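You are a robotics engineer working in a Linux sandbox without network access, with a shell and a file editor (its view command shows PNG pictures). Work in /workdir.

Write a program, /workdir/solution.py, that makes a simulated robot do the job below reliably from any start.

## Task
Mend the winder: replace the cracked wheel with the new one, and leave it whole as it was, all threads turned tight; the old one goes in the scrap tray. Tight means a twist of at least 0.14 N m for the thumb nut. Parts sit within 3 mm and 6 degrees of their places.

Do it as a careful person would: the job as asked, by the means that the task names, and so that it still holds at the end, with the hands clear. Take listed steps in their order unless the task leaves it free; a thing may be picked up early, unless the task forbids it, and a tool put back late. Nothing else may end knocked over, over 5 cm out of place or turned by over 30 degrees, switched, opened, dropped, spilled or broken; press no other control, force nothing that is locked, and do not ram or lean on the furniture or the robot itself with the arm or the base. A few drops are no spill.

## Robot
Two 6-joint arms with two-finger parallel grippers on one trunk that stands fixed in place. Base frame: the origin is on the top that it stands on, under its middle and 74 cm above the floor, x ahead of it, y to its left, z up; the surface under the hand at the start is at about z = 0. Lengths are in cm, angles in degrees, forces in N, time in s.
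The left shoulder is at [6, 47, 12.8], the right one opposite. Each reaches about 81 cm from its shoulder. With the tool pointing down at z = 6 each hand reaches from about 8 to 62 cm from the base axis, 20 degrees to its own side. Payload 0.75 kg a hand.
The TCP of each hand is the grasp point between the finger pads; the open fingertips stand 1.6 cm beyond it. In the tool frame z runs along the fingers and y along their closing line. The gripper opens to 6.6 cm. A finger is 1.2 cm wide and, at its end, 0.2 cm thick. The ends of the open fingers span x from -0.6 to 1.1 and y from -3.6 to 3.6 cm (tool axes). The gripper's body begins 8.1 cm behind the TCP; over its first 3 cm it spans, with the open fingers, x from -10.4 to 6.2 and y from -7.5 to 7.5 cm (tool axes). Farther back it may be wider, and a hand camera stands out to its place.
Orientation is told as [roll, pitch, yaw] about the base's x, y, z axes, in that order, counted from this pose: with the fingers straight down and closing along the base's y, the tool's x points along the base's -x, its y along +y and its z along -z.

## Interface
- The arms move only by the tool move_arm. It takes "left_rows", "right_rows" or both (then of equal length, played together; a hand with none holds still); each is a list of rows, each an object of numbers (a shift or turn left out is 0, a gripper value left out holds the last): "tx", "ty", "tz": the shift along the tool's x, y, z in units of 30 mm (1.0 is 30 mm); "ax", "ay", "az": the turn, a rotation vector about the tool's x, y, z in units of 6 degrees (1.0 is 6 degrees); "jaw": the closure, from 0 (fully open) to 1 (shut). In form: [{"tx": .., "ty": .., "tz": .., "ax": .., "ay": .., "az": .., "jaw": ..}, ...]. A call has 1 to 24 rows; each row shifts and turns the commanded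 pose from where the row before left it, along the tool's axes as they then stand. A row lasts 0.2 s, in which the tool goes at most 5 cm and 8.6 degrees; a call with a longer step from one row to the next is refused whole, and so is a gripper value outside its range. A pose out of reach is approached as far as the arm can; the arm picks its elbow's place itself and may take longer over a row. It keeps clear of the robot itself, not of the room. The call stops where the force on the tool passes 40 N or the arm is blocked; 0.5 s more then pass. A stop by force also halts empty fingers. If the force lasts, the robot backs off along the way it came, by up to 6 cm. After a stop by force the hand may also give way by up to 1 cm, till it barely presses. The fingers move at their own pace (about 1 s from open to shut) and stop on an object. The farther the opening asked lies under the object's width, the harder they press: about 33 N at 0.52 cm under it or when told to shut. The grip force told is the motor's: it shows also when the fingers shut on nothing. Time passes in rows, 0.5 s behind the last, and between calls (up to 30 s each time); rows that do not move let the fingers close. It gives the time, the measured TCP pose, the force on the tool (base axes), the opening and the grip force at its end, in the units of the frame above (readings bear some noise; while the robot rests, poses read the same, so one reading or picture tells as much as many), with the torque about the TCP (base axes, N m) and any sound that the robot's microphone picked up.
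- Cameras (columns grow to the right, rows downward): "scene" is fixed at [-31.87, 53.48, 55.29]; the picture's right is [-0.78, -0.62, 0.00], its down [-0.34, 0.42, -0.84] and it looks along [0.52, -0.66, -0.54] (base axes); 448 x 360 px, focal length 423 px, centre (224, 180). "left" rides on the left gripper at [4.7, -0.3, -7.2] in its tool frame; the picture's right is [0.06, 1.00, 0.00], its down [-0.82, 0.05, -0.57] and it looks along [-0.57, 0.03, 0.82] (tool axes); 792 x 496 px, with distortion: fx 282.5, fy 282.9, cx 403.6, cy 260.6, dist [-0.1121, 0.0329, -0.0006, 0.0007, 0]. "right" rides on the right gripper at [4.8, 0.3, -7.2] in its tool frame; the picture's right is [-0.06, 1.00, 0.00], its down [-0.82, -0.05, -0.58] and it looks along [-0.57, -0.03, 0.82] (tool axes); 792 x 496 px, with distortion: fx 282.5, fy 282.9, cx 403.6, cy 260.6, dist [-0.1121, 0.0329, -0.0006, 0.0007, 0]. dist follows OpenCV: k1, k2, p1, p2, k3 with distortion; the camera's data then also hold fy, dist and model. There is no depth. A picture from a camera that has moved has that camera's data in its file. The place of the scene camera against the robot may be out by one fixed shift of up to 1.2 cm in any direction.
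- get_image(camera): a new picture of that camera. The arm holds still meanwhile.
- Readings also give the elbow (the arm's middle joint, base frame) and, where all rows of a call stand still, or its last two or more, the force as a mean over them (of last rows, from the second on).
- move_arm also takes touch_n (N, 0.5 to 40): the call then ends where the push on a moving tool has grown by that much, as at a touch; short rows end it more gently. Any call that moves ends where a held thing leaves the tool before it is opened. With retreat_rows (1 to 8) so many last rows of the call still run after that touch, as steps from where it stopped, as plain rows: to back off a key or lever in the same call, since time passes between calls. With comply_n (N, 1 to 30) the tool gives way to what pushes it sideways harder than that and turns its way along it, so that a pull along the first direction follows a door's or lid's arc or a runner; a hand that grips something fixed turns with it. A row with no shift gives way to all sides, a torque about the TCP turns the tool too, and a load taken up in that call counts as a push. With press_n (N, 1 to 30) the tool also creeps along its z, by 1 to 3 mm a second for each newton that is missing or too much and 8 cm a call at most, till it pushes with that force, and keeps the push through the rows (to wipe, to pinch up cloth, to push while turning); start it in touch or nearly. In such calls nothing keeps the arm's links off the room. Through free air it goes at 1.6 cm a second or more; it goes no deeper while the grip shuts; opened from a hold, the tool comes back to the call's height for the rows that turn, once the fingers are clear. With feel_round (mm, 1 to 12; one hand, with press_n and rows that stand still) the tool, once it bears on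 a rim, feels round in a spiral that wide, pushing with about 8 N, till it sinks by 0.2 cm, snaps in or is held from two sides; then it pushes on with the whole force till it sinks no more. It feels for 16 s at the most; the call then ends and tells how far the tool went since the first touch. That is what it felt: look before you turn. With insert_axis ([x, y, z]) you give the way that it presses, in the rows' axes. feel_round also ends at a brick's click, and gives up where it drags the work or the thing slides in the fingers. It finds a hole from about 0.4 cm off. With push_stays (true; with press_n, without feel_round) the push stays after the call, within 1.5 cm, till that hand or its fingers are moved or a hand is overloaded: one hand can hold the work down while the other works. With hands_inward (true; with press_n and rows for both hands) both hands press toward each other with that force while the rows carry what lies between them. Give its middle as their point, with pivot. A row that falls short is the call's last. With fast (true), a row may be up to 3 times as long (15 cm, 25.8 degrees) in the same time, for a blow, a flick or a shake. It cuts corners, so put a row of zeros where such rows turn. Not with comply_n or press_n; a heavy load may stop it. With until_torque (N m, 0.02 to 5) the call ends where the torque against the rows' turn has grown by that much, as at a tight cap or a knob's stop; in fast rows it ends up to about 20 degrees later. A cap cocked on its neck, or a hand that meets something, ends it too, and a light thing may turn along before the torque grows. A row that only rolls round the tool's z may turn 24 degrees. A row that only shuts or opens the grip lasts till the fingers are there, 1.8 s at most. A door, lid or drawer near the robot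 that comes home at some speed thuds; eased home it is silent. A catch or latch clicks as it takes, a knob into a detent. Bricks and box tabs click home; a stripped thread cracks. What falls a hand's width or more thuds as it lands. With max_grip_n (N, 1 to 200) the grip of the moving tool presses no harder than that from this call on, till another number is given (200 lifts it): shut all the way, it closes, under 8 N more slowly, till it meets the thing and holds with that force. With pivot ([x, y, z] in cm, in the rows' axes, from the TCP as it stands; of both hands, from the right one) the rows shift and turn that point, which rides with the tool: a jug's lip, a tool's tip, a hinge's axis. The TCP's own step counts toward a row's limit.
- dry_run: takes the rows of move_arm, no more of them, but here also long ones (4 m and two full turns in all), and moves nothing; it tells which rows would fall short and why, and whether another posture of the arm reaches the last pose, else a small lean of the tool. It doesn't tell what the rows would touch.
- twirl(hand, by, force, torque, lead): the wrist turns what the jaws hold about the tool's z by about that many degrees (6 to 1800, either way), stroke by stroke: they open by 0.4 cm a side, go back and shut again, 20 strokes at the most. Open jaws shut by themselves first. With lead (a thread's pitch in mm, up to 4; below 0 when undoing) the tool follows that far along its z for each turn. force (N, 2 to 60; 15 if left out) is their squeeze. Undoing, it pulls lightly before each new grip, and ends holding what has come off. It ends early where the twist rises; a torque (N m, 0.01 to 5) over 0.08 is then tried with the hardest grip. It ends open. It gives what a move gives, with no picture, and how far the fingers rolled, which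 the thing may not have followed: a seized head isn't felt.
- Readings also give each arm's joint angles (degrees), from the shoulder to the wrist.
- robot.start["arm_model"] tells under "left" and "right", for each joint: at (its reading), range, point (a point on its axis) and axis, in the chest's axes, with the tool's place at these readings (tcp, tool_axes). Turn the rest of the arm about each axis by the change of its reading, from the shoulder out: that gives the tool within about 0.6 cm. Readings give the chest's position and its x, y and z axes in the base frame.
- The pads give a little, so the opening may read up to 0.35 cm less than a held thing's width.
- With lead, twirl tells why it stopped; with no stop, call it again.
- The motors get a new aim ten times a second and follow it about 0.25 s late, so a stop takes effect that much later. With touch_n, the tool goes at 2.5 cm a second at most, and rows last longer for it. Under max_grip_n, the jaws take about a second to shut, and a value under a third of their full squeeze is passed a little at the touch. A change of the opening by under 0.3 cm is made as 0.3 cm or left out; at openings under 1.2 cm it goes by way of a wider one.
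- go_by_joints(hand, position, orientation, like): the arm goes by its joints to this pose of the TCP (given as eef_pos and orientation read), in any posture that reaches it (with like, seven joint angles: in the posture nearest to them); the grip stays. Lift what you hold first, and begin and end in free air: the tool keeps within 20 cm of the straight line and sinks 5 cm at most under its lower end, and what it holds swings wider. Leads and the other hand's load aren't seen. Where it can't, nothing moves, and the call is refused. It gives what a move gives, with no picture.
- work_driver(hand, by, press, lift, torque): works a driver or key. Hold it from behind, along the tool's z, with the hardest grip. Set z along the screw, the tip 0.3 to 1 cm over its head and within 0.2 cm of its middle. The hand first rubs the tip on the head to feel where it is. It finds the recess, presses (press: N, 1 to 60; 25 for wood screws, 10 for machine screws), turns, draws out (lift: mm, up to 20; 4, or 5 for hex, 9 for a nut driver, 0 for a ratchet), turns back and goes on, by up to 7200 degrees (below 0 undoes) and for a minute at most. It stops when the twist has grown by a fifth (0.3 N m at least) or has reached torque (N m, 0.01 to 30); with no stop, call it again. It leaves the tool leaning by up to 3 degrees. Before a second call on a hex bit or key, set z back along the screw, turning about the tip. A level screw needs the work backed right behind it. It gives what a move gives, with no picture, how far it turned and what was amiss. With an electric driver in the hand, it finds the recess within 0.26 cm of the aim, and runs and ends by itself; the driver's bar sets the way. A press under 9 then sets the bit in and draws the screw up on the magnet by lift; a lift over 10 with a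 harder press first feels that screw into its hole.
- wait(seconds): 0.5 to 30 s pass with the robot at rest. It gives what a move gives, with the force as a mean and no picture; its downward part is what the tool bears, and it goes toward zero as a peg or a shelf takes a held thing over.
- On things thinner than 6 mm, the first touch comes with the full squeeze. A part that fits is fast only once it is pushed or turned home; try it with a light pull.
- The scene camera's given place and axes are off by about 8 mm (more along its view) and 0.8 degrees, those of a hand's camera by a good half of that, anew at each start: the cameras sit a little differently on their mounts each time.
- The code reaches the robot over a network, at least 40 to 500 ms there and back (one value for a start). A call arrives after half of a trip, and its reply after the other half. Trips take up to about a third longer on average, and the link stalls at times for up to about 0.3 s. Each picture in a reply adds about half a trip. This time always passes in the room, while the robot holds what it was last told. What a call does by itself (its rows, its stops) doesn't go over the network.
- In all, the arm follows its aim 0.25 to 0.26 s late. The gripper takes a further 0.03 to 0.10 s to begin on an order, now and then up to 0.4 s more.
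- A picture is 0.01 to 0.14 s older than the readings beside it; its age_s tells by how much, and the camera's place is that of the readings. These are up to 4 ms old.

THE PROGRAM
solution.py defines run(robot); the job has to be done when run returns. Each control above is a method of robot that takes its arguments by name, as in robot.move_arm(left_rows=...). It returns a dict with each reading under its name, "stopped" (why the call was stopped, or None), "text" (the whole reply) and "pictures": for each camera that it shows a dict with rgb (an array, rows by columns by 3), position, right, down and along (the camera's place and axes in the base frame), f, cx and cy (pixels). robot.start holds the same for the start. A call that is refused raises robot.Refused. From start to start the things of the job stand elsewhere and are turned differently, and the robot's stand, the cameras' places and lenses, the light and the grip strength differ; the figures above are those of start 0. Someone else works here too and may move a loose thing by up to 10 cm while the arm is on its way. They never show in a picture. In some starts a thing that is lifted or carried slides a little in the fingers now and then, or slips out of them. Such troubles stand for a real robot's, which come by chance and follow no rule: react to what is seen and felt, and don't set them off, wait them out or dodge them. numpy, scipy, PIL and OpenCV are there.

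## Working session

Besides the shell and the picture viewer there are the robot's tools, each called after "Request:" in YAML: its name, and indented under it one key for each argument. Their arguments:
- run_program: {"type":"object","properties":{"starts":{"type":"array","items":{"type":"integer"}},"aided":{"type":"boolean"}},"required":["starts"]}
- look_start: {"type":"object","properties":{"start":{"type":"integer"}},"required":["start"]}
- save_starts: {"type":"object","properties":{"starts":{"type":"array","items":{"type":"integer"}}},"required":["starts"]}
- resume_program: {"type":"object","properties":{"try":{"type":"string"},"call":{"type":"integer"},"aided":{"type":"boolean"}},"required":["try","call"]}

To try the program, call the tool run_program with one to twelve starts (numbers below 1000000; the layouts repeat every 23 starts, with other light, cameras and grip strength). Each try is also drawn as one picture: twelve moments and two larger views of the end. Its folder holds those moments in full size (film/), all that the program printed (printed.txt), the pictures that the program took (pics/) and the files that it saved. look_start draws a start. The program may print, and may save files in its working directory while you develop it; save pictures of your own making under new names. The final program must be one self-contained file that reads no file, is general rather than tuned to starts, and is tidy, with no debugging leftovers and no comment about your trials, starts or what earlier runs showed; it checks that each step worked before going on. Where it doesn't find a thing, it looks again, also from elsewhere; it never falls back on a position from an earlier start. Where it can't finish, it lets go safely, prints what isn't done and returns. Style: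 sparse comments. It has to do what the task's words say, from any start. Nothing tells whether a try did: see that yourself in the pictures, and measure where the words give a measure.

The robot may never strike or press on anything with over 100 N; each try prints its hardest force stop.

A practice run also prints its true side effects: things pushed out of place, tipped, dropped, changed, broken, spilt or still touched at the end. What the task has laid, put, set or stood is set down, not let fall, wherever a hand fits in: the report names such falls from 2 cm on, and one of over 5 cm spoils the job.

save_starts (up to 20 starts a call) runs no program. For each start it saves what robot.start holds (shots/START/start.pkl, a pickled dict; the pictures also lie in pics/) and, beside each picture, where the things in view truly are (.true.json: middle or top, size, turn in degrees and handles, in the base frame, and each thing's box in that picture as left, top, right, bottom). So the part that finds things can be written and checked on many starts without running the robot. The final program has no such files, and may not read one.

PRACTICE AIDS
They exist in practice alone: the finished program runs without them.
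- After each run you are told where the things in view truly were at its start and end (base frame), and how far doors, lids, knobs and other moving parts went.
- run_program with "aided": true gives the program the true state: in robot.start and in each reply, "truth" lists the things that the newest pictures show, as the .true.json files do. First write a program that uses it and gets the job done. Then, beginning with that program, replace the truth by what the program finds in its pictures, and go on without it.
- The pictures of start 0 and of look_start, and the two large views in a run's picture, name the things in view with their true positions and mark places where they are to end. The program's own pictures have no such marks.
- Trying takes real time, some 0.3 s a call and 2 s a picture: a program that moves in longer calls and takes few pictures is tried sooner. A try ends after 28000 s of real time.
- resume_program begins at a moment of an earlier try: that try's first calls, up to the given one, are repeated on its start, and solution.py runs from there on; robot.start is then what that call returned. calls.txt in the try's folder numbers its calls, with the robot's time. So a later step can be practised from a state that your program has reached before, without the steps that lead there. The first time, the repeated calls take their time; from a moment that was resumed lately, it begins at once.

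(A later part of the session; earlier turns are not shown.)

```bash
cd /workdir && cat dev/lib.py dev/base1.py dev/cal_f.py dev/cal_w.py dev/cal_k.py
```

```text
import pickle, glob, sys, os
for f in sorted(glob.glob('/workdir/src/*.py')): exec(compile(open(f).read(), f, 'exec'))
from PIL import Image
np.set_printoptions(suppress=True, linewidth=200, precision=3)
def readpose(d, h): return pose(Rotation.from_euler('xyz', d[h+'_orientation'], degrees=True).as_matrix() @ DOWN, d[h+'_eef_pos'])
def ld(f):
    d = pickle.load(open(f, 'rb')); return d, d['pictures'][d['hand']]
def overlay(view, items, scale=2, crop=None, gamma=0.8):
    im = (255*(view.rgb/255.)**gamma).astype('uint8')
    im = cv2.resize(im, None, fx=scale, fy=scale, interpolation=cv2.INTER_CUBIC)
    for k, (shape, T) in enumerate(items):
        idx = view.visible(shape, T, [o for j, o in enumerate(items) if j != k])
        if not len(idx): continue
        uv, n = view.normals(shape, T, idx); off, w = view.find_edges(uv, n, shape.colour[idx], 2)
        for p, o, ww in zip(uv, off, w):
            c = (0,255,0) if ww > .5 and abs(o) < 1.1 else ((255,255,0) if ww > .1 and abs(o) < 1.1 else (255,0,255))
            cv2.circle(im, tuple((((p+.5)*scale-.5)*8).round().astype(int)), 10, c, -1, cv2.LINE_AA, 3)
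    if crop: im = im[int(crop[1]*scale):int(crop[3]*scale), int(crop[0]*scale):int(crop[2]*scale)]
    return im
def sheet(ims, cols=2, out='/workdir/pics/m.png'):
    h = max(i.shape[0] for i in ims); w = max(i.shape[1] for i in ims)
    W = np.zeros((h*((len(ims)+cols-1)//cols), w*cols, 3), 'uint8')
    for k, i in enumerate(ims): W[(k//cols)*h:(k//cols)*h+i.shape[0], (k%cols)*w:(k%cols)*w+i.shape[1]] = i
    Image.fromarray(W).save(out)
def calibrate(build, par, free, obs, iters=(6,4,3,2,2), verbose=True):
    """obs: list of dict(s=[(view, extra, others)], T, prior, anchor); build(par, extra)->Shape"""
    for reach in iters:
        Hs = np.zeros((len(free),)*2); gs = np.zeros(len(free)); keep = []; allr = []; cache = {}
        for o in obs:
            T = o['T']; Haa = o['prior'].copy(); ga = o['prior']@diff(o.get('anchor', T), T); Hab = np.zeros((6, len(free)))
            for view, extra, others in o['s']:
                if extra not in cache: cache[extra] = build(par, extra), [build({**par, k: par[k]+1e-3}, extra) for k in free]
                S, SS = cache[extra]
                idx = view.visible(S, T, others)
                if not len(idx): continue
                uv, n = view.normals(S, T, idx)
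                off, wt = view.find_edges(uv, n, S.colour[idx], reach)
                r = -off; w = wt/(1+(r/(.4*reach))**2)**2
                f = lambda s, U: ((view.project(apply(U, s.P[idx]))-uv)*n).sum(1)
                A = np.stack([f(S, nudge(T, e*1e-4))/1e-4 for e in np.eye(6)], 1); B = np.stack([f(s, T)/1e-3 for s in SS], 1)
                Haa += A.T@(A*w[:, None]); Hab += A.T@(B*w[:, None]); ga += A.T@(w*r)
                Hs += B.T@(B*w[:, None]); gs += B.T@(w*r); allr.append(r[wt > .5])
            Hs -= Hab.T@np.linalg.solve(Haa, Hab); gs -= Hab.T@np.linalg.solve(Haa, ga)
            keep.append((Haa, Hab, ga))
        Hs += np.eye(len(free))*20
        dp = -np.linalg.solve(Hs, gs)
        for k, d in zip(free, dp): par[k] += d
        for o, (Haa, Hab, ga) in zip(obs, keep): o['T'] = nudge(o['T'], -np.linalg.solve(Haa, ga+Hab@dp))
        allr = np.concatenate(allr)
    sd = np.sqrt(np.diag(inv(Hs)))
    if verbose: print('mad', np.median(abs(allr)).round(3), len(allr)); print(', '.join(f'{k}={par[k]:.3f}({s:.3f})' for k, s in zip(free, sd)))
    return par
import numpy as np, cv2, pickle, time, re
from scipy.spatial.transform import Rotation as Rot
DOWN = np.diag([-1., 1., -1.])
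LOG = open('log.txt', 'w')
def log(*a): print(*a, file=LOG, flush=True)
def rot(v): return Rot.from_rotvec(v).as_matrix()
def rvec(R): return Rot.from_matrix(R).as_rotvec()
def rpy(o): return Rot.from_euler('xyz', o, degrees=True).as_matrix() @ DOWN
def ori(R): return Rot.from_matrix(R @ DOWN).as_euler('xyz', degrees=True)
def pose(R, p):
    T = np.eye(4); T[:3, :3] = R; T[:3, 3] = p; return T
def diff(A, B): return np.r_[B[:3, 3] - A[:3, 3], rvec(B[:3, :3] @ A[:3, :3].T)]
def nudge(T, d): return pose(rot(d[3:]) @ T[:3, :3], T[:3, 3] + d[:3])
J6 = [0, 1, 3, 4, 5, 6]
class Arm:
    def __init__(s, robot, h):
        s.r, s.h = robot, h; d = robot.start; m = d['arm_model'][h]
        c = np.array(d['chest position'])
        s.q0 = np.radians(m['at'])[J6]; s.pt = np.array(m['point'])[J6] + c
        s.ax = np.array(m['axis'])[J6]; s.ax /= np.linalg.norm(s.ax, axis=1)[:, None]
        s.home = pose(Rot.from_matrix(np.array(m['tool_axes']).T).as_matrix(), m['tcp'] + c)
        s.take(d); s.cmd = s.T.copy()
    def take(s, d):
        h = s.h; s.d = d
        s.T = pose(rpy(d[h+'_orientation']), d[h+'_eef_pos']); s.q = np.radians(d[h+'_joint angles'])[J6]
        s.F = np.array(d[h+'_ft_force']); s.M = np.array(d[h+'_wrist_torque']); s.opening = d[h+'_opening']
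        s.notes = [l for l in d['text'].split('\n') if not l.startswith(('left_', 'right_', 'chest', 't:')) and 'joints allow' not in l]
    def fk(s, q):
        G = np.eye(4); A = []; P = []
        for a, p, dq in zip(s.ax, s.pt, q - s.q0):
            A.append(G[:3, :3] @ a); P.append(G[:3, :3] @ p + G[:3, 3])
            R = rot(a * dq); G = G @ pose(R, p - R @ p)
        T = G @ s.home; A = np.array(A)
        return T, np.r_[np.cross(A, T[:3, 3] - np.array(P)).T, A.T]
    def ik(s, T, q=None):
        q = s.q.copy() if q is None else q.copy()
        for _ in range(30):
            F, J = s.fk(q); dq = np.linalg.solve(J, diff(F, T)); q += dq * min(1, .3 / max(abs(dq).max(), 1e-9))
            if abs(dq).max() < 1e-6: break
        return q
    def path(s, A, B, step=3., turn=8.):
        d = diff(A, B); n = int(max(1, np.ceil(np.linalg.norm(d[:3])/step), np.ceil(np.degrees(np.linalg.norm(d[3:]))/turn)))
        return [nudge(A, d * (i+1) / n) for i in range(n)]
    def play(s, Ts, jaw=None, **kw):
        for i in range(0, len(Ts), 24):
            rows = []
            for T in Ts[i:i+24]:
                L = np.linalg.inv(s.cmd) @ T; s.cmd = T
                rows.append(dict(zip(('tx', 'ty', 'tz', 'ax', 'ay', 'az'), map(float, np.r_[L[:3, 3]/3, np.degrees(rvec(L[:3, :3]))/6]))))
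                if jaw is not None: rows[-1]['jaw'] = float(jaw)
            s.take(s.r.move_arm(**{s.h+'_rows': rows}, **kw))
            if s.d['stopped'] or any('out of reach' in n for n in s.notes):
                log('   STOP', s.d['stopped'], s.notes); s.cmd = s.T.copy(); break
    def go(s, p, o, **kw):
        s.play(s.path(s.cmd, pose(rpy(o), np.array(p, float))), **kw)
    def show(s, tag=''):
        log(tag, 't', s.d['t'], s.h, s.T[:3, 3].round(2), ori(s.T[:3, :3]).round(1), 'F', s.F, 'M', s.M, 'op', s.opening, s.d[s.h+'_grip_force'], s.d['stopped'], s.notes)
    def snap(s, name):
        d = s.r.get_image(camera=s.h); d['read'] = s.d; d['hand'] = s.h; d['cmd'] = s.cmd
        pickle.dump(d, open(f'{name}.pkl', 'wb')); return d
exec(open('/workdir/dev/lib.py').read())
def nominal(h):
    s = 1 if h == 'left' else -1
    right = np.array([0.06*s, .9982, 0]); along = np.array([-.574, .0345*s, .818])
    return pose(Rotation.from_matrix(np.c_[right, np.cross(along, right), along]).as_matrix(), [4.745, -.28*s, -7.175])
def build(p, opening):
    S = Shape()
    for s in (-1, 1):
        m = np.array([1, s, 1]); o = np.array([0, opening/2, 0])
        for a, b, out, n in (((p['bx']+.15, p['ty'], p['tz']), (p['bx']+.85, p['ty'], p['tz']), (0,0,1), 5),
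                          ((p['bx']-.04, p['iy'], 1.35), (p['cx'], p['iy2'], -4.3), (-1,0,0), 30),
                          ((p['ox'], p['oy'], 1.3), (p['ox2'], p['oy2'], -1.7), (0,1,0), 16),
                          ((p['kx'], 1.1, p['kz']), (p['kx2'], 2.6, p['kz']), (1,0,1), 12)):
            a, b = (np.array(a)+o)*m, (np.array(b)+o)*m
            S.add(np.linspace(a, b, n), np.array(out)*m, (b-a)/norm(b-a), DARK)
    return S
par = dict(ox=.867,oy=.385,ox2=1.452,oy2=1.752,kx=2.3,kx2=2.44,kz=-4.093,cx=-2.5,iy=.039,iy2=.62,ty=0,bx=-.365,tz=1.827)
def mount(sights, h):
    N = nominal(h); best = None
    P = information(.6, .6, N[:3, 3]); al = N[:3, :3]
    for d in [np.array([a, b, c]) for a in (-.4, .4) for b in (-.4, .4) for c in (-1, 0, 1)]:
        f = fit_shape(sights, pose(p=al@d), P, (24, 16, 10, 6, 4, 2, 2), np.eye(4))
        if best is None or f.count > best.count: best = f
    return best, P
if __name__ == '__main__':
    obs = []
    for st in (0, 2, 8, 19):
        for h in ('left', 'right'):
            s = []
            for k in range(4):
                d, c = ld(f'/workdir/runs/010_start{st}/f{h[0]}{k}.pkl'); s.append((View(c, nominal(h)), round(d['read'][h+'_opening'], 2), []))
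            f, P = mount([(v, build(par, o), []) for v, o, _ in s], h)
            obs.append(dict(s=s, T=f.T, prior=P, anchor=np.eye(4), h=h, st=st))
    free = ['ox','oy','ox2','oy2','kx','kx2','kz','cx','iy','iy2','ty']
    calibrate(build, par, free, obs, (16,12,10,8,6,4,3,2,2,2))
    more = []
    for st in range(26):
        d = pickle.load(open(f'/workdir/shots/{st}/start.pkl', 'rb'))
        for h in ('left', 'right'):
            v = View(d['pictures'][h], nominal(h)); f, P = mount([(v, build(par, 6.6), [])], h)
            if f.support > .7: more.append(dict(s=[(v, 6.6, [])], T=f.T, prior=P, anchor=np.eye(4), h=h, st=st))
    print(len(more))
    calibrate(build, par, free+['bx', 'tz'], obs+more, (4,3,2,2,2,2,2,2,2,2,2,2))
    def err(o): N = nominal(o['h']); e = diff(N, inv(o['T'])@N); return np.r_[N[:3,:3].T@e[:3], deg(N[:3,:3].T@e[3:])]
    for o in obs: print(o['st'], o['h'], err(o), [err(m) for m in more if (m['st'], m['h']) == (o['st'], o['h'])])
    E = np.array([err(o) for o in more]); print(E.mean(0), E.std(0))
    pickle.dump((par, {(o['st'], o['h']): inv(o['T'])@nominal(o['h']) for o in more+obs}), open('/workdir/dev/mounts.pkl', 'wb'))
    sheet([overlay(o['s'][k][0], [(build(par, o['s'][k][1]), o['T'])], 1.2, (0,160,792,496)) for o, k in ((obs[0],0),(obs[1],1),(obs[2],2),(obs[7],3))])
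exec(open('/workdir/dev/lib.py').read())
fpar, mounts = pickle.load(open('/workdir/dev/mounts.pkl', 'rb'))
def finger_mask(v, tool, opening):
    for s in (-1, 1):
        for hull in ([(-.55,-.05,1.95),(.8,-.05,1.95),(.8,.4,1.95),(-.55,.4,1.95),(-2.9,.6,-5),(2.1,.6,-4),(2.1,3.,-4),(-2.9,3.,-5)], [(2.4,.5,-4),(2.55,4.2,-4),(3.1,.5,-5),(3.1,4.2,-5),(-2,.7,-6),(-2,4.2,-6),(2.5,4.2,-6)]):
            X = (np.array(hull)+[0, opening/2, 0])*[1, s, 1]
            X = np.vstack([X, (X[:, None]+X[None]).reshape(-1, 3)/2])
            cv2.fillConvexPoly(v.mask, cv2.convexHull(v.project(apply(tool, X)).astype(np.int32)), 1)
    v.mask = cv2.dilate(v.mask, np.ones((5, 5), np.uint8))
def build(p, extra):
    S = Shape()
    rect = rectangle(-6.5-p['e'], 12.5+p['e'], -6.6-p['e'], 6.6+p['e'], p['r'], (36, 26))
    S.silhouette(rect, p['z0'], p['z1'], GREEN)
    S.edge(rectangle(p['l0'], p['l1'], p['l2'], p['l3'], 0, (14, 3)), p['zl'], YELLOW)
    S.edge(circle(p['rr'], p['rx'], p['ry'], 20), p['zr'], RED)
    S.edge(circle(p['tr'], p['tx'], p['ty'], 12), p['tz'], ANY, -1)
    S.edge(circle(p['br'], p['bx'], 0, 16), p['bz'], ANY, -1)
    S.edge(rectangle(-2.1-p['be'], 2.1+p['be'], -6.4-p['be'], 6.4+p['be'], 0, (8, 24)), 4.6)
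    for s in (-1, 1):
        S.edge(circle(p['pr'], 0, s*p['py'], 8), p['pz'], LIGHT)
    S.edge(circle(p['nr'], n=32), 7.8, ANY, -1)
    S.edge(circle(p['nh'], n=16), 7.8, DARK)
    S.edge(circle(p['ar'], n=10), p['az'], LIGHT)
    S.edge(circle(p['cr'], p['cx'], 0, 32), p['cz'], ANY)
    S.edge(circle(p['wr'], n=60), p['wz'], (-.8, .8, 0))
    S.edge(circle(p['wr2'], n=60), p['wz2'], LIGHT)
    S.edge(circle(p['wr3'], n=60), p['wz3'], DARK)
    S.boxes += [(np.array([-2.05,-6.35,3.6]), np.array([2.05,6.35,4.55])), (np.array([-6,-.55,5.4]), np.array([3,.55,6]))]
    S.cylinders += [(0,0,1.33,4.6,7.7), (3.6,0,1.43,5.3,6.0), (-5.4,0,.8,6,9.1), (0,0,4.1,1.8,2.6), (p['bx'],0,p['br']-.05,1,p['bz']-.05), (10.3,3.9,.35,1,6.5), (10.2,-2.8,.8,1,2.3)]
    return S
par = dict(e=0, r=1.4, z0=0, z1=1.2, l0=3.9, l1=10.5, l2=-6, l3=-4.85, zl=1.3, rr=1.45, rx=10.3, ry=3.9, zr=1.3, tr=.85, tx=10.2, ty=-2.8, tz=2.5, br=1.1, bx=5.6, bz=4.2, be=0, pr=.17, py=5.42, pz=5.1, nr=1.38, nh=.42, ar=.28, az=7.6, cr=1.5, cx=3.6, cz=6.1, wr=4.2, wz=2.7, wr2=3.7, wz2=3., wr3=3.25, wz3=3.)
if __name__ == '__main__':
    obs = []
    for st in (0, 2, 8, 19):
        for h in ('left', 'right'):
            W = None
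            for k in range(5):
                d, c = ld(f'/workdir/runs/010_start{st}/w{h[0]}{k}.pkl'); tool = readpose(d['read'], h)
                v = View(c, tool@mounts[st, h]); finger_mask(v, tool, 6.6)
                t = [t for t in d['truth'] if t['name'] == 'thumb nut'][0]; W0 = flat(*t['centre'][:2], 0, t['yaw'])
                P = information(1., 4., tool[:3, 3]-W0[:3, 3]); S = build(par, 0)
                fs = [fit_shape([(v, S, [])], nudge(W0, np.array([a, b, 0, 0, 0, 0])), P, (20, 14, 10, 6, 4, 3), W0) for a in (-.7, 0, .7) for b in (-.7, 0, .7)]
                f = max(fs, key=lambda f: f.count)
                obs.append(dict(s=[(v, 0, [])], T=f.T, prior=P, anchor=W0, st=st, h=h, tool=tool, read=d['read']))
    calibrate(build, par, list(par), obs, (8,6,6,4,4,3,2,2,2))
    for o in obs:
        true = o['anchor']@inv(o['T'])@o['tool']; e = diff(o['tool'], true); R = o['tool'][:3, :3]
        print(o['st'], o['h'], e[:3].round(2), deg(e[3:]).round(1))
    pickle.dump((par, [{k: o[k] for k in o if k != 's'} for o in obs]), open('/workdir/dev/wobs.pkl', 'wb'))
    sheet([overlay(obs[k]['s'][0][0], [(build(par, 0), obs[k]['T'])], 2, (170,0,640,330)) for k in (0, 11, 22, 38)])
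exec(open('/workdir/dev/cal_w.py').read().split("if __name__")[0])
par, _ = pickle.load(open('/workdir/dev/wobs.pkl', 'rb'))
src = open('/workdir/dev/base1.py').read(); ns = {}; os.chdir('/tmp'); exec(src, ns)
for st in (2, 8):
    class Rb: start = pickle.load(open(f'/workdir/shots/{st}/start.pkl', 'rb'))
    A = ns['Arm'](Rb, 'right'); h = 'right'; e = np.zeros(6)
    t = [t for t in ld(f'/workdir/runs/011_start{st}/k00.pkl')[0]['truth'] if t['name'] == 'thumb nut'][0]; W0 = flat(*t['centre'][:2], 0, t['yaw'])
    for k in range(13):
        d, c = ld(f'/workdir/runs/011_start{st}/k{k:02d}.pkl'); tool = readpose(d['read'], h); t2 = nudge(tool, e)
        v = View(c, t2@mounts[st, h]); finger_mask(v, t2, 6.6)
        P = information(1., 4., tool[:3, 3]-W0[:3, 3]); S = build(par, 0)
        f = max([fit_shape([(v, S, [])], nudge(W0, np.array([a, b, 0, 0, 0, 0])), P, (20, 14, 10, 6, 4, 3, 2), W0) for a in (-.7, 0, .7) for b in (-.7, 0, .7)], key=lambda f: f.count)
        e = diff(tool, W0@inv(f.T)@t2); A.take(d['read']); F, J = A.fk(A.q)
        print(st, k, round(f.support, 2), e[:3].round(2), deg(e[3:]).round(1), 'dq', deg(np.linalg.solve(J, e)).round(1), 'q', deg(A.q).round(0), 'fk', diff(F, tool)[:3].round(2))
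```

View /workdir/start0/pics/000_scene.png

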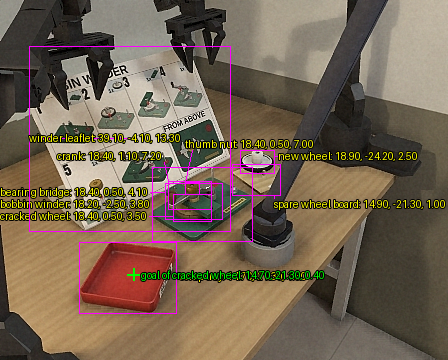

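```bash
cd /workdir && cat dev/mont.py dev/e7.py dev/e8.py; cat shots/0/pics/*right*.true.json | head -100; ls runs/010_start0 runs/010_start0/pics; python -c "
import pickle
d=pickle.load(open('shots/0/start.pkl','rb'))
print(d.keys()); print(d['arm_model']['right']); print(d['text'])"
```

```text
import sys
from PIL import Image, ImageDraw
def mont(files, out, cols=2, crop=None, scale=1):
    ims=[]
    for f in files:
        im=Image.open(f).convert('RGB')
        if crop: im=im.crop(crop)
        if scale!=1: im=im.resize((int(im.width*scale),int(im.height*scale)),Image.LANCZOS)
        ImageDraw.Draw(im).text((3,3),'/'.join(f.split('/')[-3:]),fill=(255,255,0))
        ims.append(im)
    w=max(i.width for i in ims);h=max(i.height for i in ims)
    W=Image.new('RGB',(w*cols,h*((len(ims)+cols-1)//cols)))
    for k,i in enumerate(ims): W.paste(i,((k%cols)*w,(k//cols)*h))
    W.save(out)
if __name__=='__main__':
    import argparse
    a=argparse.ArgumentParser();a.add_argument('files',nargs='+');a.add_argument('-o',default='/workdir/pics/m.png');a.add_argument('-c',type=int,default=2);a.add_argument('-b',default=None);a.add_argument('-s',type=float,default=1)
    a=a.parse_args()
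    mont(a.files,a.o,a.c,tuple(map(int,a.b.split(','))) if a.b else None,a.s)
def run(robot):
    np.set_printoptions(suppress=True, linewidth=200)
    L, R = Arm(robot, 'left'), Arm(robot, 'right')
    T = {t['name']: t for t in robot.start['truth'] if 'centre' in t}
    c = np.array(T['thumb nut']['centre'])
    for a, s in ((L, 1), (R, -1)):
        a.go([26, 30*s, 27], [0, 0, 0])
    for a, s in ((L, 1), (R, -1)):
        a.go([30, 34*s, 14], [0, 0, 0])
        for k, j in enumerate((0, .3, .6, .9)):
            a.play([a.cmd], jaw=j); a.show(); a.snap(f'f{a.h[0]}{k}')
        a.play([a.cmd], jaw=0)
        a.go([24, 25*s, 20], [0, 0, 0])
        for k, y in enumerate((0, 60, 120, 180, 240) if s < 0 else (0, -60, -120, -180, -240)):
            if k: a.go([c[0], c[1], 13], [0, 0, y + 30*s])
            a.go([c[0], c[1], 13], [0, 0, y]); a.show(); a.snap(f'w{a.h[0]}{k}')
        a.go([c[0], c[1], 16], [0, 0, -120*s])
        if s > 0: a.go([24, 25*s, 20], [0, 0, 0])
    a = R; rng = np.random.default_rng(0)
    a.go([c[0]+1.5, c[1]-1, 14], [0, 0, 90]); B = a.cmd
    pats = {'none': [], 'A1x1': [1, -.8, .6, -.4, .2], 'A1x2': [1, 1, -.8, -.8, .6, .6, -.45, -.45, .3, .3, -.15, -.15], 'long': [1.3*(-1)**k*(1-k/16) for k in range(16)]}
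    for name, pat in pats.items():
        for k in range(6):
            G = nudge(B, np.r_[rng.uniform(-.7, .7, 3), rng.uniform(-.02, .02, 3)])
            J = a.fk(a.q)[1]
            a.play([G] + [nudge(G, J @ (np.radians([.8, .9, .9, 1.2, 1.0, 1.2]) * w)) for w in pat] + [G])
            e = diff(G, a.T)
            log(name, e[:3].round(2), np.degrees(e[3:]).round(1), 'dq', np.degrees(np.linalg.solve(J, e)).round(2), a.F)
def run(robot):
    np.set_printoptions(suppress=True, linewidth=200)
    L, R = Arm(robot, 'left'), Arm(robot, 'right')
    T = {t['name']: t for t in robot.start['truth'] if 'centre' in t}
    c = np.array(T['thumb nut']['centre'])
    L.go([26, 30, 27], [0, 0, 0]); a = R
    a.go([26, -15, 25], [0, 0, 45])
    a.go([c[0]+2, c[1]-1, 14], [0, 0, 90]); B = a.cmd; q0 = a.q; J = a.fk(a.q)[1]; T0 = a.T
    x = 0
    for s in [1]*7+[-1]*11+[1]*9:
        x += s*.2; a.play([nudge(B, J @ np.radians(np.array([1, 1, -1, 1, 1, 1])*x))])
        log('step', round(x, 1), (np.degrees(np.linalg.solve(J, diff(T0, a.T)))*[1, 1, -1, 1, 1, 1]-x).round(2), a.F)
    def tl(tx, ty, yaw): return ori(rot(np.radians([tx, ty, 0])) @ rpy([0, 0, yaw]))
    for k, (d, o) in enumerate([((0,0,12),tl(0,0,90)), ((0,0,12),tl(0,15,90)), ((0,0,12),tl(0,30,90)), ((0,0,12),tl(20,0,90)), ((1,0,12),tl(-15,0,90)), ((0,-3,22),tl(0,0,90)),
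         ((0,-12,14),tl(0,0,90)), ((0,-22,14),tl(0,0,90)), ((0,-22,6+3),tl(0,20,90)), ((8,-24,18),tl(0,0,100)), ((-6,-20,14),tl(0,10,70)), ((6,-4,14),tl(0,0,130)), ((0,0,12),tl(0,0,90))]):
        a.go([c[0]+d[0], c[1]+d[1], d[2]], o); a.show(); a.snap(f'k{k:02d}')
{"time_s": 0.0, "things": [{"name": "bobbin winder", "centre": [18.2, -2.5, 3.8], "size": [19.0, 13.2, 7.6], "yaw": -94.0, "tilt": 0, "foot_top_z": [0.0, 7.6], "box": [452, -6, 669, 70]}, {"name": "new wheel", "centre": [18.9, -24.2, 2.5], "size": [8.4, 8.4, 3.4], "yaw": -16.0, "tilt": 0, "foot_top_z": [0.8, 4.3], "box": [274, -6, 370, 65]}, {"name": "bearing bridge", "centre": [18.4, 0.5, 4.1], "size": [4.2, 12.8, 1.0], "yaw": -94.0, "tilt": 0, "foot_top_z": [3.6, 4.6], "box": [568, -3, 642, 62]}, {"name": "crank", "centre": [18.4, 1.1, 7.2], "size": [11.2, 3.0, 3.8], "yaw": -94.0, "tilt": 0, "foot_top_z": [5.3, 9.1]}, {"name": "thumb nut", "centre": [18.4, 0.5, 7.0], "size": [2.8, 2.8, 1.5], "yaw": -94.0, "tilt": 0, "foot_top_z": [6.3, 7.8]}, {"name": "cracked wheel", "centre": [18.4, 0.5, 3.5], "size": [8.4, 8.4, 3.4], "yaw": -94.0, "tilt": 0, "foot_top_z": [1.8, 5.3], "box": [556, -3, 646, 30]}, {"name": "scrap tray", "top": [14.7, 21.3, 0.4], "size": [12.4, 12.4], "yaw": -63.0}, {"name": "winder leaflet", "centre": [39.1, -4.1, 13.3], "size": [42.0, 19.3, 26.5], "yaw": -97.0, "tilt": 0, "foot_top_z": [0.0, 26.5], "box": [288, 102, 850, 437]}, {"name": "spare wheel board", "centre": [14.9, -21.3, 1.0], "size": [11.2, 11.2, 2.0], "yaw": -106.0, "tilt": 0, "foot_top_z": [0.0, 2.0], "box": [319, -6, 407, 41]}, {"name": "scrap tray", "centre": [14.7, 21.3, 1.3], "size": [13.0, 13.0, 2.6], "yaw": -63.0, "tilt": 0, "foot_top_z": [0.0, 2.6], "box": [798, -42, 883, 3]}]}runs/010_start0:
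calls.txt
film
film.png
fl0.pkl
fl1.pkl
fl2.pkl
fl3.pkl
fr0.pkl
fr1.pkl
fr2.pkl
fr3.pkl
log.txt
pics
printed.txt
solution.py
wl0.pkl
wl1.pkl
wl2.pkl
wl3.pkl
wl4.pkl
wr0.pkl
wr1.pkl
wr2.pkl
wr3.pkl
wr4.pkl

runs/010_start0/pics:
000_left.json
000_left.png
000_right.json
000_right.png
000_scene.json
000_scene.png
006_left.json
006_left.png
008_left.json
008_left.png
011_left.json
011_left.png
013_left.json
013_left.png
018_left.json
018_left.png
022_left.json
022_left.png
026_left.json
026_left.png
030_left.json
030_left.png
033_left.json
033_left.png
040_right.json
040_right.png
043_right.json
043_right.png
045_right.json
045_right.png
047_right.json
047_right.png
053_right.json
053_right.png
056_right.json
056_right.png
060_right.json
060_right.png
064_right.json
064_right.png
068_right.json
068_right.png
dict_keys(['stopped', 'text', 't', 'left_eef_pos', 'left_orientation', 'left_ft_force', 'left_wrist_torque', 'left_opening', 'left_grip_force', 'left_joint angles', 'left_elbow', 'right_eef_pos', 'right_orientation', 'right_ft_force', 'right_wrist_torque', 'right_opening', 'right_grip_force', 'right_joint angles', 'right_elbow', 'chest position', 'chest axes', 'pictures', 'arm_model'])
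{'at': [50.1, 6.37, 0.0, 74.78, 0.06, 100.04, 49.78], 'range': [[-175.0, 175.0], [-104.0, 70.0], [0.0, 0.0], [2.0, 178.0], [-175.0, 175.0], [-105.0, 126.0], [-175.0, 175.0]], 'point': [[6.0, -47.0, -4.8], [6.0, -47.0, 0.0], [6.0, -47.0, 0.0], [11.93, -39.91, 29.16], [24.61, -24.75, 32.23], [30.95, -17.17, 33.77], [30.8, -17.33, 23.3]], 'axis': [[0.0, 0.0, 1.0], [-0.7671, 0.6415, 0.0], [0.0, 0.0, 0.0], [-0.7671, 0.6415, 0.0], [0.6339, 0.758, 0.1538], [-0.7672, 0.6414, 0.001], [-0.0141, -0.0152, -0.9998]], 'slides': [False, False, False, False, False, False, False], 'tcp': [30.67, -17.47, 13.8], 'tool_axes': [[-0.9999, -0.0048, 0.0134], [-0.005, 0.9999, -0.0152], [-0.0133, -0.0152, -0.9998]]}
t: 0.0
left_eef_pos: [33.32, 11.87, 27.04]
left_orientation: [1.1, 0.8, -0.3]
left_ft_force: [-0.1, -0.1, 0.2]
left_wrist_torque: [0.04, 0.03, 0.0]
left_opening: 6.59
left_grip_force: 0.1
left_joint angles: [52.2, 20.6, 0.0, 53.5, 0.0, 107.2, 51.8]
left_elbow: [15.89, 34.31, 38.79]
right_eef_pos: [30.68, -17.45, 26.6]
right_orientation: [-0.9, 0.8, 0.3]
right_ft_force: [-0.3, 0.6, -0.2]
right_wrist_torque: [-0.02, 0.02, 0.0]
right_opening: 6.59
right_grip_force: 0.1
right_joint angles: [50.1, 6.4, 0.0, 74.8, 0.1, 100.0, 49.8]
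right_elbow: [11.89, -39.89, 42.01]
chest position: [0.0, -0.02, 12.78]
chest axes: [[1.0, 0.0004, 0.0], [-0.0004, 1.0, 0.0], [0.0, 0.0, 1.0]]
```

```bash
cd /workdir && python dev/mont.py runs/010_start0/pics/057_right.png 2>/dev/null; ls runs/011_start8/pics runs/004_start0/pics runs/005_start0/pics runs/007_start0/pics runs/008_start0/pics | grep png | tr '\n' ' '; python dev/mont.py runs/010_start0/pics/053_right.png runs/010_start0/pics/056_right.png runs/010_start0/pics/060_right.png runs/010_start0/pics/064_right.png -c 2 -b 120,0,700,400 -s 1.6
```

```text
000_left.png 000_right.png 000_scene.png 004_right.png 007_right.png 010_right.png 012_right.png 015_right.png 019_right.png 021_right.png 024_right.png 026_right.png 000_left.png 000_right.png 000_scene.png 015_right.png 017_right.png 020_right.png 022_right.png 025_right.png 027_right.png 037_right.png 042_right.png 000_left.png 000_right.png 000_scene.png 000_left.png 000_right.png 000_scene.png 029_right.png 031_right.png 034_right.png 036_right.png 039_right.png 041_right.png 044_right.png 046_right.png 049_right.png 051_right.png 054_right.png 000_left.png 000_right.png 000_scene.png 037_right.png 039_right.png 041_right.png 043_right.png 046_right.png 048_right.png 050_right.png 052_right.png 055_right.png 057_right.png 059_right.png 062_right.png 064_right.png 
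```

View /workdir/pics/m.png

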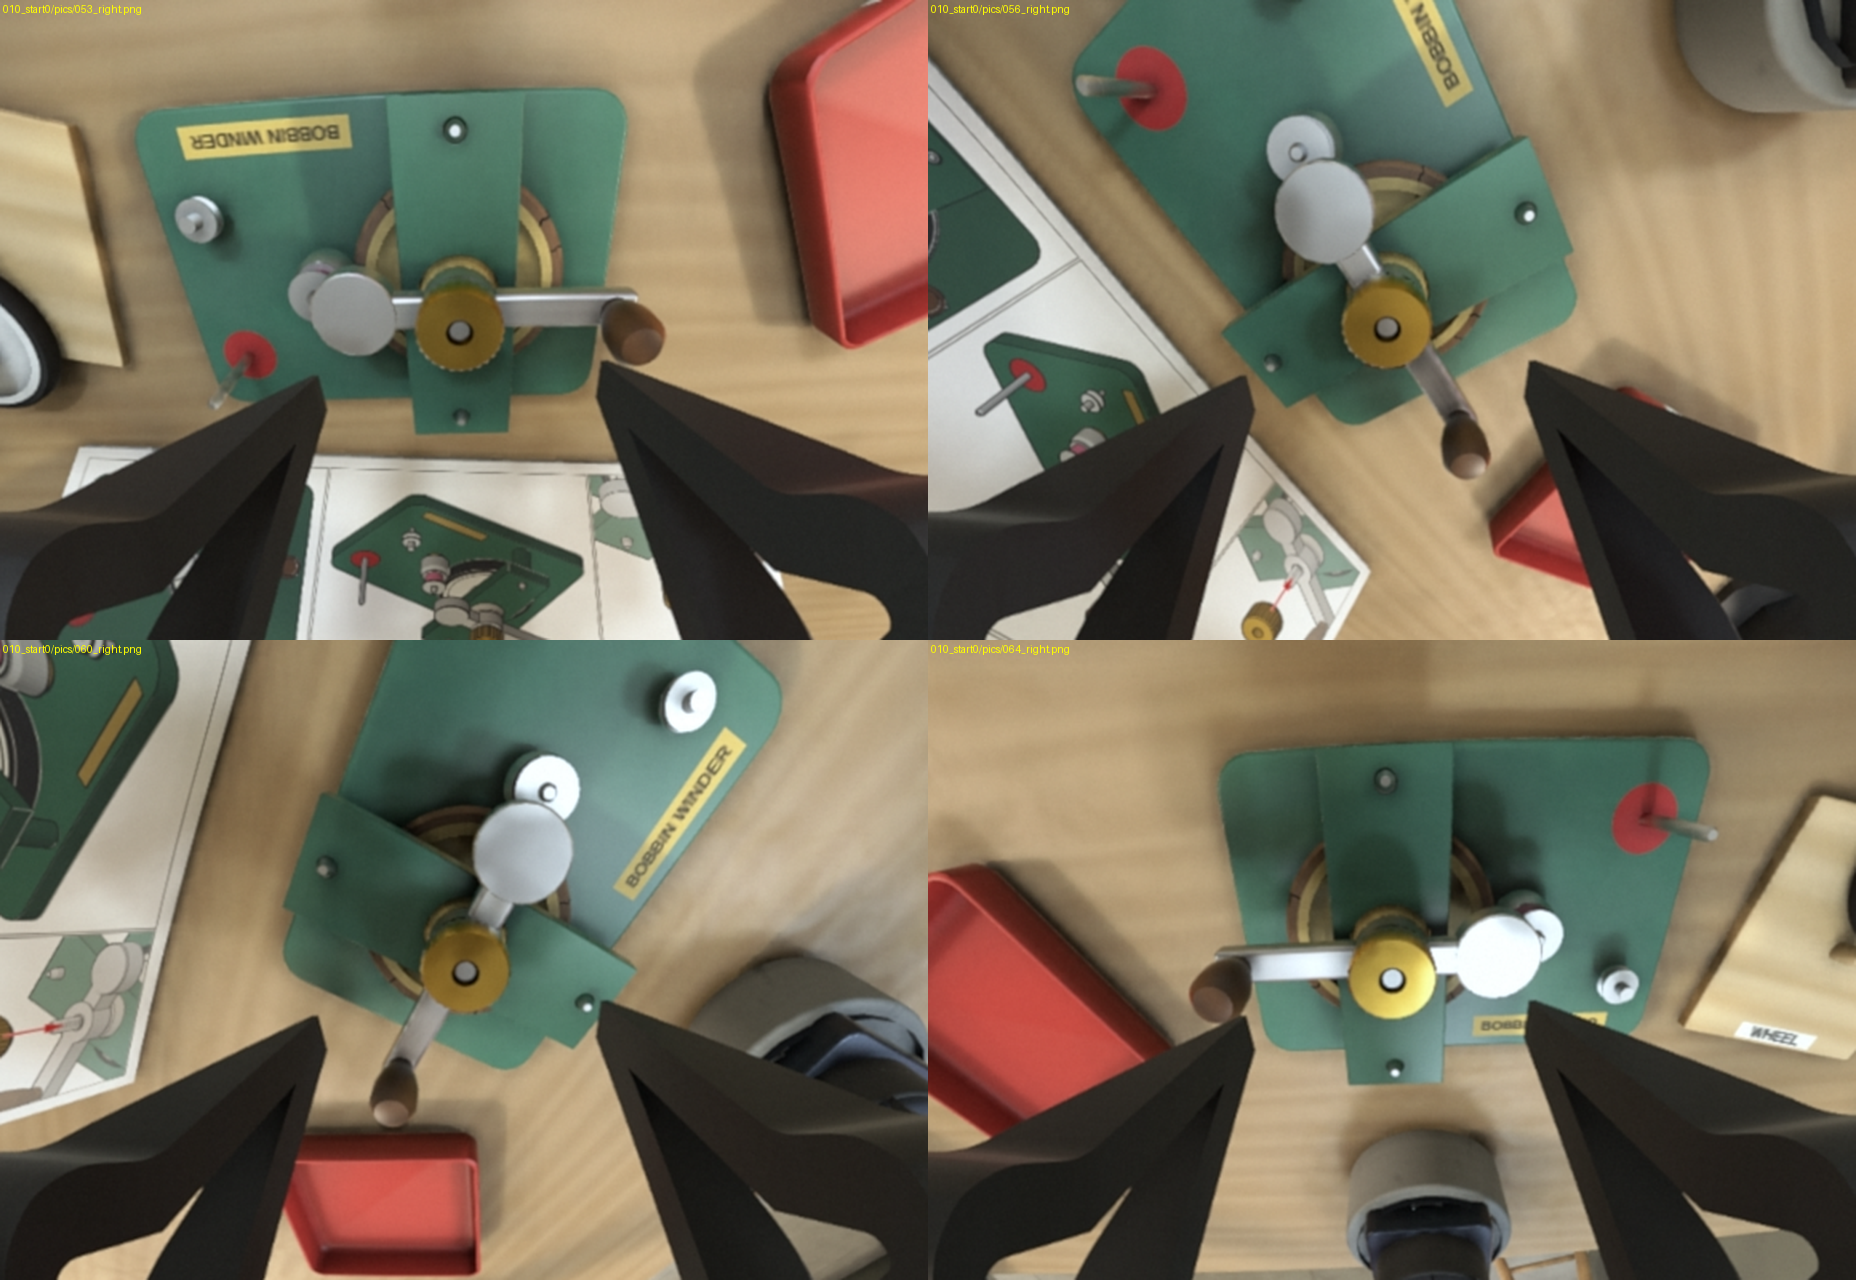

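```bash
cd /workdir && grep step runs/011_start8/log.txt | cut -c1-110; grep step runs/011_start2/log.txt | cut -c1-110 | head -30; cat > dev/lay.py <<'E'
import json,glob,numpy as np
for s in range(23):
    T={}
    for f in glob.glob(f'/workdir/shots/{s}/pics/*.true.json'):
        for t in json.load(open(f))['things']:
            if 'centre' in t: T[t['name']]=t
    n=T.get('thumb nut') or T['cracked wheel']; x,y=n['centre'][:2]
    def lean(x,y,sg):
        d=(x-6)*np.sin(np.radians(76.5))-(47-sg*y)*np.cos(np.radians(76.5)); return round(np.degrees(np.arcsin(min(1,max(0,-d)/20))),1)
    g=lambda k:(T[k]['centre'],T[k]['yaw'],T[k]['tilt']) if k in T else None
    w=T.get('new wheel'); t=T.get('scrap tray')
    print(s,(x,y),n['yaw'],'leanL/R',lean(x,y,1),lean(x,y,-1),'| wheel',g('new wheel'),w and lean(*w['centre'][:2],np.sign(w['centre'][1])),'| board',g('spare wheel board')[:2] if g('spare wheel board') else None,'| tray',t and t['centre'][:2],t and lean(*t['centre'][:2],np.sign(t['centre'][1])))
E
python dev/lay.py | sed 's/np.float64//g'; python - <<'E'
import pickle
d=pickle.load(open('/workdir/runs/011_start8/k03.pkl','rb')); c=d['pictures']['right']; print({k:v for k,v in c.items() if k!='rgb'}); print(d['read']['text']); print(d['text'])
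E
```

```text
step 0.2 [-0.12  0.04  0.21 -0.14 -0.22 -0.43] [-1.7 -5.4 -0.5]
step 0.4 [-0.02 -0.05 -0.11 -0.05 -0.56 -0.54] [-2.5 -8.9 -1.8]
step 0.6 [ 0.05  0.51  0.13 -0.21 -0.22 -0.47] [ -1.9 -12.4  -2.4]
step 0.8 [ 0.12  0.33  0.01 -0.38 -0.46 -0.4 ] [-2.9 -8.2 -0.4]
step 1.0 [ 0.02  0.52  0.03 -0.29 -0.42 -0.62] [ -3.5 -12.1  -1.9]
step 1.2 [ 0.08  0.41 -0.15 -0.49 -0.68 -0.56] [ -3.  -11.   -2.4]
step 1.4 [-0.01  0.64  0.25 -0.4  -0.31 -0.77] [ -3.1 -10.5  -3. ]
step 1.2 [ 0.21  0.82  0.44 -0.2  -0.1  -0.54] [-1.6 -7.7 -1.3]
step 1.0 [ 0.43  1.05  0.7  -0.07 -0.62 -0.32] [1.4 4.2 1.3]
step 0.8 [ 0.4   1.3   1.    0.22 -0.34 -0.36] [0.7 4.6 0.3]
step 0.6 [ 0.47  1.42  1.02  0.29 -0.5  -0.29] [2.4 9.1 2.4]
step 0.4 [ 0.7   1.65  1.26 -0.04 -0.25 -0.02] [1.6 7.7 0.6]
step 0.2 [ 0.57  1.8   1.21  0.12 -0.16 -0.15] [ 3.1 11.8  1.3]
step 0.0 [ 0.62  2.05  1.34  0.29  0.02 -0.1 ] [ 2.8 10.6  0.8]
step -0.2 [ 0.75  1.88  0.71  0.01 -0.41  0.16] [ 4.3 13.   2.3]
step -0.4 [ 0.66  1.9   0.62  0.24 -0.4   0.07] [ 2.8  7.3 -0.3]
step -0.6 [ 0.59  2.01  0.89  0.41 -0.27  0.11] [ 4.  13.3  0.9]
step -0.8 [ 0.59  2.06  0.97  0.16 -0.29  0.24] [ 4.1 13.9  1.2]
step -0.6 [ 0.34  1.76  0.71  0.02 -0.64 -0.01] [2.5 8.9 0.4]
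step -0.4 [ 0.14  1.55  0.31 -0.18 -1.04 -0.22] [ 4.3 12.2  1.6]
step -0.2 [-0.06  1.28 -0.04 -0.02 -0.77 -0.44] [-0.9 -4.8 -4.3]
step -0.0 [ 0.08  1.13 -0.08 -0.19 -0.96 -0.3 ] [ 1.5  1.1 -1.4]
step 0.2 [ 0.32  0.88  0.52 -0.35 -0.08 -0.17] [ -2.9 -11.1  -3.1]
step 0.4 [ 0.11  0.73  0.38 -0.11 -0.65 -0.4 ] [-0.8 -2.2  0. ]
step 0.6 [ 0.02  0.56  0.21  0.01 -0.54 -0.52] [ -2.7 -10.6  -2.2]
step 0.8 [ 0.12  0.4  -0.05 -0.22 -0.75 -0.42] [-2.  -9.6 -2.1]
step 1.0 [-0.01  0.59  0.21 -0.13 -0.46 -0.66] [ -3.2 -12.2  -3.3]
step 0.2 [-0.19  0.07  0.23 -0.17 -0.14 -0.29] [ -3.6 -10.6  -3.1]
step 0.4 [-0.25  0.3   0.66  0.02  0.3  -0.49] [-2.6 -9.6 -2.4]
step 0.6 [-0.22  0.06  0.39 -0.15 -0.02 -0.65] [-1.6 -9.1 -1.6]
step 0.8 [-0.28  0.19  0.47  0.03  0.17 -0.85] [ -2.5 -11.3  -2.5]
step 1.0 [-0.09  0.17  0.45 -0.2   0.06 -0.75] [ -2.6 -11.2  -1.7]
step 1.2 [-0.2   0.23  0.56 -0.08  0.23 -0.78] [ -2.  -11.1  -2.4]
step 1.4 [-0.07  0.18  0.57 -0.28  0.09 -0.75] [ -2.8 -11.2  -3.6]
step 1.2 [ 0.13  0.4   0.81 -0.08  0.31 -0.55] [-1.4 -5.2 -1.2]
step 1.0 [ 0.3   0.6   0.97  0.09  0.25 -0.38] [0.2 1.3 0.9]
step 0.8 [ 0.41  0.81  1.16 -0.12  0.41 -0.25] [0.3 1.3 0.3]
step 0.6 [ 0.48  1.03  1.4  -0.05  0.68 -0.16] [-1.3 -1.1 -2.2]
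step 0.4 [ 0.44  1.18  1.42  0.12  0.53 -0.1 ] [2.  8.6 2.2]
step 0.2 [ 0.33  1.37  1.43  0.19  0.62 -0.2 ] [ 2.8 10.   1.6]
step 0.0 [ 0.42  1.62  1.35 -0.02  0.46 -0.08] [ 3.1 11.3  1.1]
step -0.2 [ 0.41  1.79  1.52 -0.14  0.66 -0.16] [2.9 9.7 0.6]
step -0.4 [ 0.33  1.72  1.42  0.05  0.52 -0.24] [ 3.2 10.7  1.2]
step -0.6 [ 0.35  1.94  1.67  0.25  0.75 -0.12] [ 3.7  8.9 -0.3]
step -0.8 [ 0.57  1.77  1.53 -0.25  0.54  0.05] [ 2.9 11.6  1.4]
step -0.6 [ 0.33  1.53  1.29 -0.23  0.3  -0.21] [ 3.3 12.6  1.2]
step -0.4 [ 0.12  1.32  0.98 -0.43  0.   -0.41] [3.8 9.5 0.6]
step -0.2 [-0.09  1.14  0.83 -0.18  0.08 -0.56] [ 1.4  4.5 -1.2]
step -0.0 [-0.09  0.89  0.63 -0.38 -0.07 -0.66] [ 1.   3.5 -1.1]
step 0.2 [ 0.06  0.74  0.61 -0.51  0.3  -0.61] [-1.6 -5.4 -2.3]
step 0.4 [-0.14  0.5   0.55 -0.27  0.22 -0.75] [-2.1 -8.2 -4. ]
step 0.6 [-0.06  0.29  0.55 -0.37  0.25 -0.78] [-2.2 -9.8 -2. ]
step 0.8 [-0.01  0.34  0.7  -0.35  0.44 -0.74] [ -3.4 -10.2  -2.9]
step 1.0 [-0.05  0.47  0.87 -0.39  0.44 -0.79] [ -2.8 -12.   -2.3]
0 (18.4, 0.5) -94.0 leanL/R 0.0 0.0 | wheel ([18.9, -24.2, 2.5], -16.0, 0) 0.0 | board ([14.9, -21.3, 1.0], -106.0) | tray [14.7, 21.3] 0.0
1 (15.4, 5.5) -101.0 leanL/R 1.6 9.0 | wheel ([18.9, -15.8, 2.5], 39.0, 0) 0.0 | board ([13.1, -19.2, 1.0], -99.0) | tray [15.4, 24.7] 0.0
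2 (19.4, 1.1) -108.0 leanL/R 0.0 0.0 | wheel ([13.3, -30.4, 2.5], 159.0, 0) 0.0 | board ([18.5, -31.2, 1.0], -106.0) | tray [17.1, 20.5] 0.0
3 (19.7, 0.8) -126.0 leanL/R 0.0 0.0 | wheel ([16.5, -33.0, 2.4], -142.0, 10) 0.0 | board ([20.1, -26.0, 1.0], -75.0) | tray [21.9, 21.5] 0.0
4 (12.8, 3.2) -86.0 leanL/R 10.4 14.8 | wheel ([15.0, -24.4, 2.5], 163.0, 0) 0.0 | board ([19.5, -22.8, 1.0], -102.0) | tray [17.9, 27.9] 0.0
5 (17.2, 6.0) -85.0 leanL/R 0.0 4.2 | wheel ([19.1, -24.7, 2.5], -63.0, 0) 0.0 | board ([15.7, -18.8, 1.0], -103.0) | tray [14.1, 25.7] 0.0
6 (23.7, -4.3) -100.0 leanL/R 0.0 0.0 | wheel ([23.9, -28.9, 2.5], 33.0, 0) 0.0 | board ([19.5, -30.3, 1.0], -95.0) | tray [13.1, 14.5] 2.0
7 (16.2, -5.3) -72.0 leanL/R 6.6 0.0 | wheel ([14.5, -34.2, 2.4], 77.0, 9) 0.0 | board ([21.5, -28.8, 1.0], -95.0) | tray [21.1, 16.1] 0.0
8 (19.3, 1.1) -92.0 leanL/R 0.0 0.0 | wheel ([16.8, -27.9, 2.5], 121.0, 0) 0.0 | board ([17.1, -21.8, 1.0], -64.0) | tray [8.6, 21.7] 9.7
9 (16.0, -5.5) 105.0 leanL/R 7.3 0.0 | wheel ([0.2, 26.0, 2.4], -1.0, 10) 31.8 | board ([6.0, 20.8, 1.0], 84.0) | tray [6.1, -24.5] 14.9
10 (13.8, 2.5) -80.0 leanL/R 8.1 11.5 | wheel ([13.2, -28.0, 2.4], -59.0, 10) 0.0 | board ([20.2, -30.9, 1.0], -81.0) | tray [21.8, 20.5] 0.0
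11 (15.1, 3.5) -86.0 leanL/R 3.7 8.5 | wheel ([12.8, -21.0, 2.2], -130.0, 7) 0.0 | board ([18.5, -27.4, 1.0], -121.0) | tray [16.4, 24.6] 0.0
12 (24.4, -1.0) -105.0 leanL/R 0.0 0.0 | wheel ([21.2, -25.5, 2.5], 72.0, 0) 0.0 | board ([23.0, -30.5, 1.0], -105.0) | tray [13.9, 17.1] 0.0
13 (14.9, -1.1) -64.0 leanL/R 7.4 5.9 | wheel ([10.5, -26.7, 2.5], 148.0, 0) 1.0 | board ([15.7, -26.2, 1.0], -87.0) | tray [9.7, 27.5] 2.7
14 (21.5, 7.4) -86.0 leanL/R 0.0 0.0 | wheel ([18.6, -16.7, 2.4], 118.0, 9) 0.0 | board ([17.1, -23.2, 1.0], -109.0) | tray [15.0, 25.0] 0.0
15 (17.0, -4.4) -58.0 leanL/R 3.7 0.0 | wheel ([25.6, -33.5, 1.7], 24.0, 0) 0.0 | board ([14.1, -28.4, 1.0], -78.0) | tray [15.7, 22.8] 0.0
16 (16.7, -2.0) -92.0 leanL/R 3.0 0.3 | wheel ([26.2, -27.0, 2.4], 34.0, 10) 0.0 | board ([20.2, -25.3, 1.0], -100.0) | tray [16.1, 22.2] 0.0
17 (14.5, 1.4) -75.0 leanL/R 6.8 8.7 | wheel ([26.4, -33.9, 2.5], -132.0, 0) 0.0 | board ([21.8, -32.7, 1.0], -75.0) | tray [19.2, 19.4] 0.0
18 (15.7, -1.2) -41.0 leanL/R 5.2 3.6 | wheel ([19.3, -27.1, 2.5], -50.0, 0) 0.0 | board ([23.8, -23.8, 1.0], -64.0) | tray [20.4, 18.7] 0.0
19 (18.3, -1.3) -80.0 leanL/R 0.0 0.0 | wheel ([19.9, -27.0, 2.5], -56.0, 0) 0.0 | board ([15.5, -25.3, 1.0], -70.0) | tray [11.5, 15.8] 5.6
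20 (14.6, -0.3) -68.0 leanL/R 7.7 7.3 | wheel ([13.7, -31.9, 2.5], 44.0, 0) 0.0 | board ([17.2, -25.7, 1.0], -72.0) | tray [12.3, 22.4] 0.0
21 (18.0, 2.3) -81.0 leanL/R 0.0 0.0 | wheel ([20.7, -22.4, 2.3], -164.0, 8) 0.0 | board ([13.7, -24.3, 1.0], -64.0) | tray [15.1, 27.2] 0.0
22 (15.0, -1.7) -58.0 leanL/R 7.5 5.2 | wheel ([24.6, -27.5, 2.5], -15.0, 0) 0.0 | board ([19.8, -26.0, 1.0], -102.0) | tray [14.5, 16.8] 0.0
{'position': array([19.28, -5.76, 16.46]), 'right': array([-0.9983,  0.0547,  0.0161]), 'down': array([0.0452, 0.5864, 0.8088]), 'along': array([ 0.0347,  0.8082, -0.588 ]), 'f': 282.5, 'cx': 403.6, 'cy': 260.6, 'fy': 282.9, 'dist': array([-0.1121,  0.0329, -0.0006,  0.0007,  0.    ]), 'model': 'radial', 'age_s': 0.039}
t: 32.2
left_eef_pos: [25.96, 29.89, 26.91]
left_orientation: [-0.3, 0.1, 0.1]
left_ft_force: [1.5, -1.8, -0.1]
left_wrist_torque: [0.03, -0.07, 0.0]
left_opening: 6.61
left_grip_force: 0.0
left_joint angles: [40.3, -17.8, 0.0, 100.8, 0.3, 97.0, 40.4]
left_elbow: [3.31, 49.29, 43.22]
right_eef_pos: [19.58, 1.16, 11.24]
right_orientation: [0.1, -19.0, 90.0]
right_ft_force: [3.7, 10.8, -0.3]
right_wrist_torque: [-0.04, 0.03, 0.07]
right_opening: 6.61
right_grip_force: 0.1
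right_joint angles: [71.9, 18.7, 0.0, 89.1, 7.2, 54.4, -21.5]
right_elbow: [10.7, -32.51, 39.3]
right joints allow a turn about the tool's z of: [190.0, -150.0]
chest position: [0.0, -0.0, 12.8]
chest axes: [[1.0, 0.0, 0.0], [0.0, 1.0, 0.0], [0.0, 0.0, 1.0]]
taken
```

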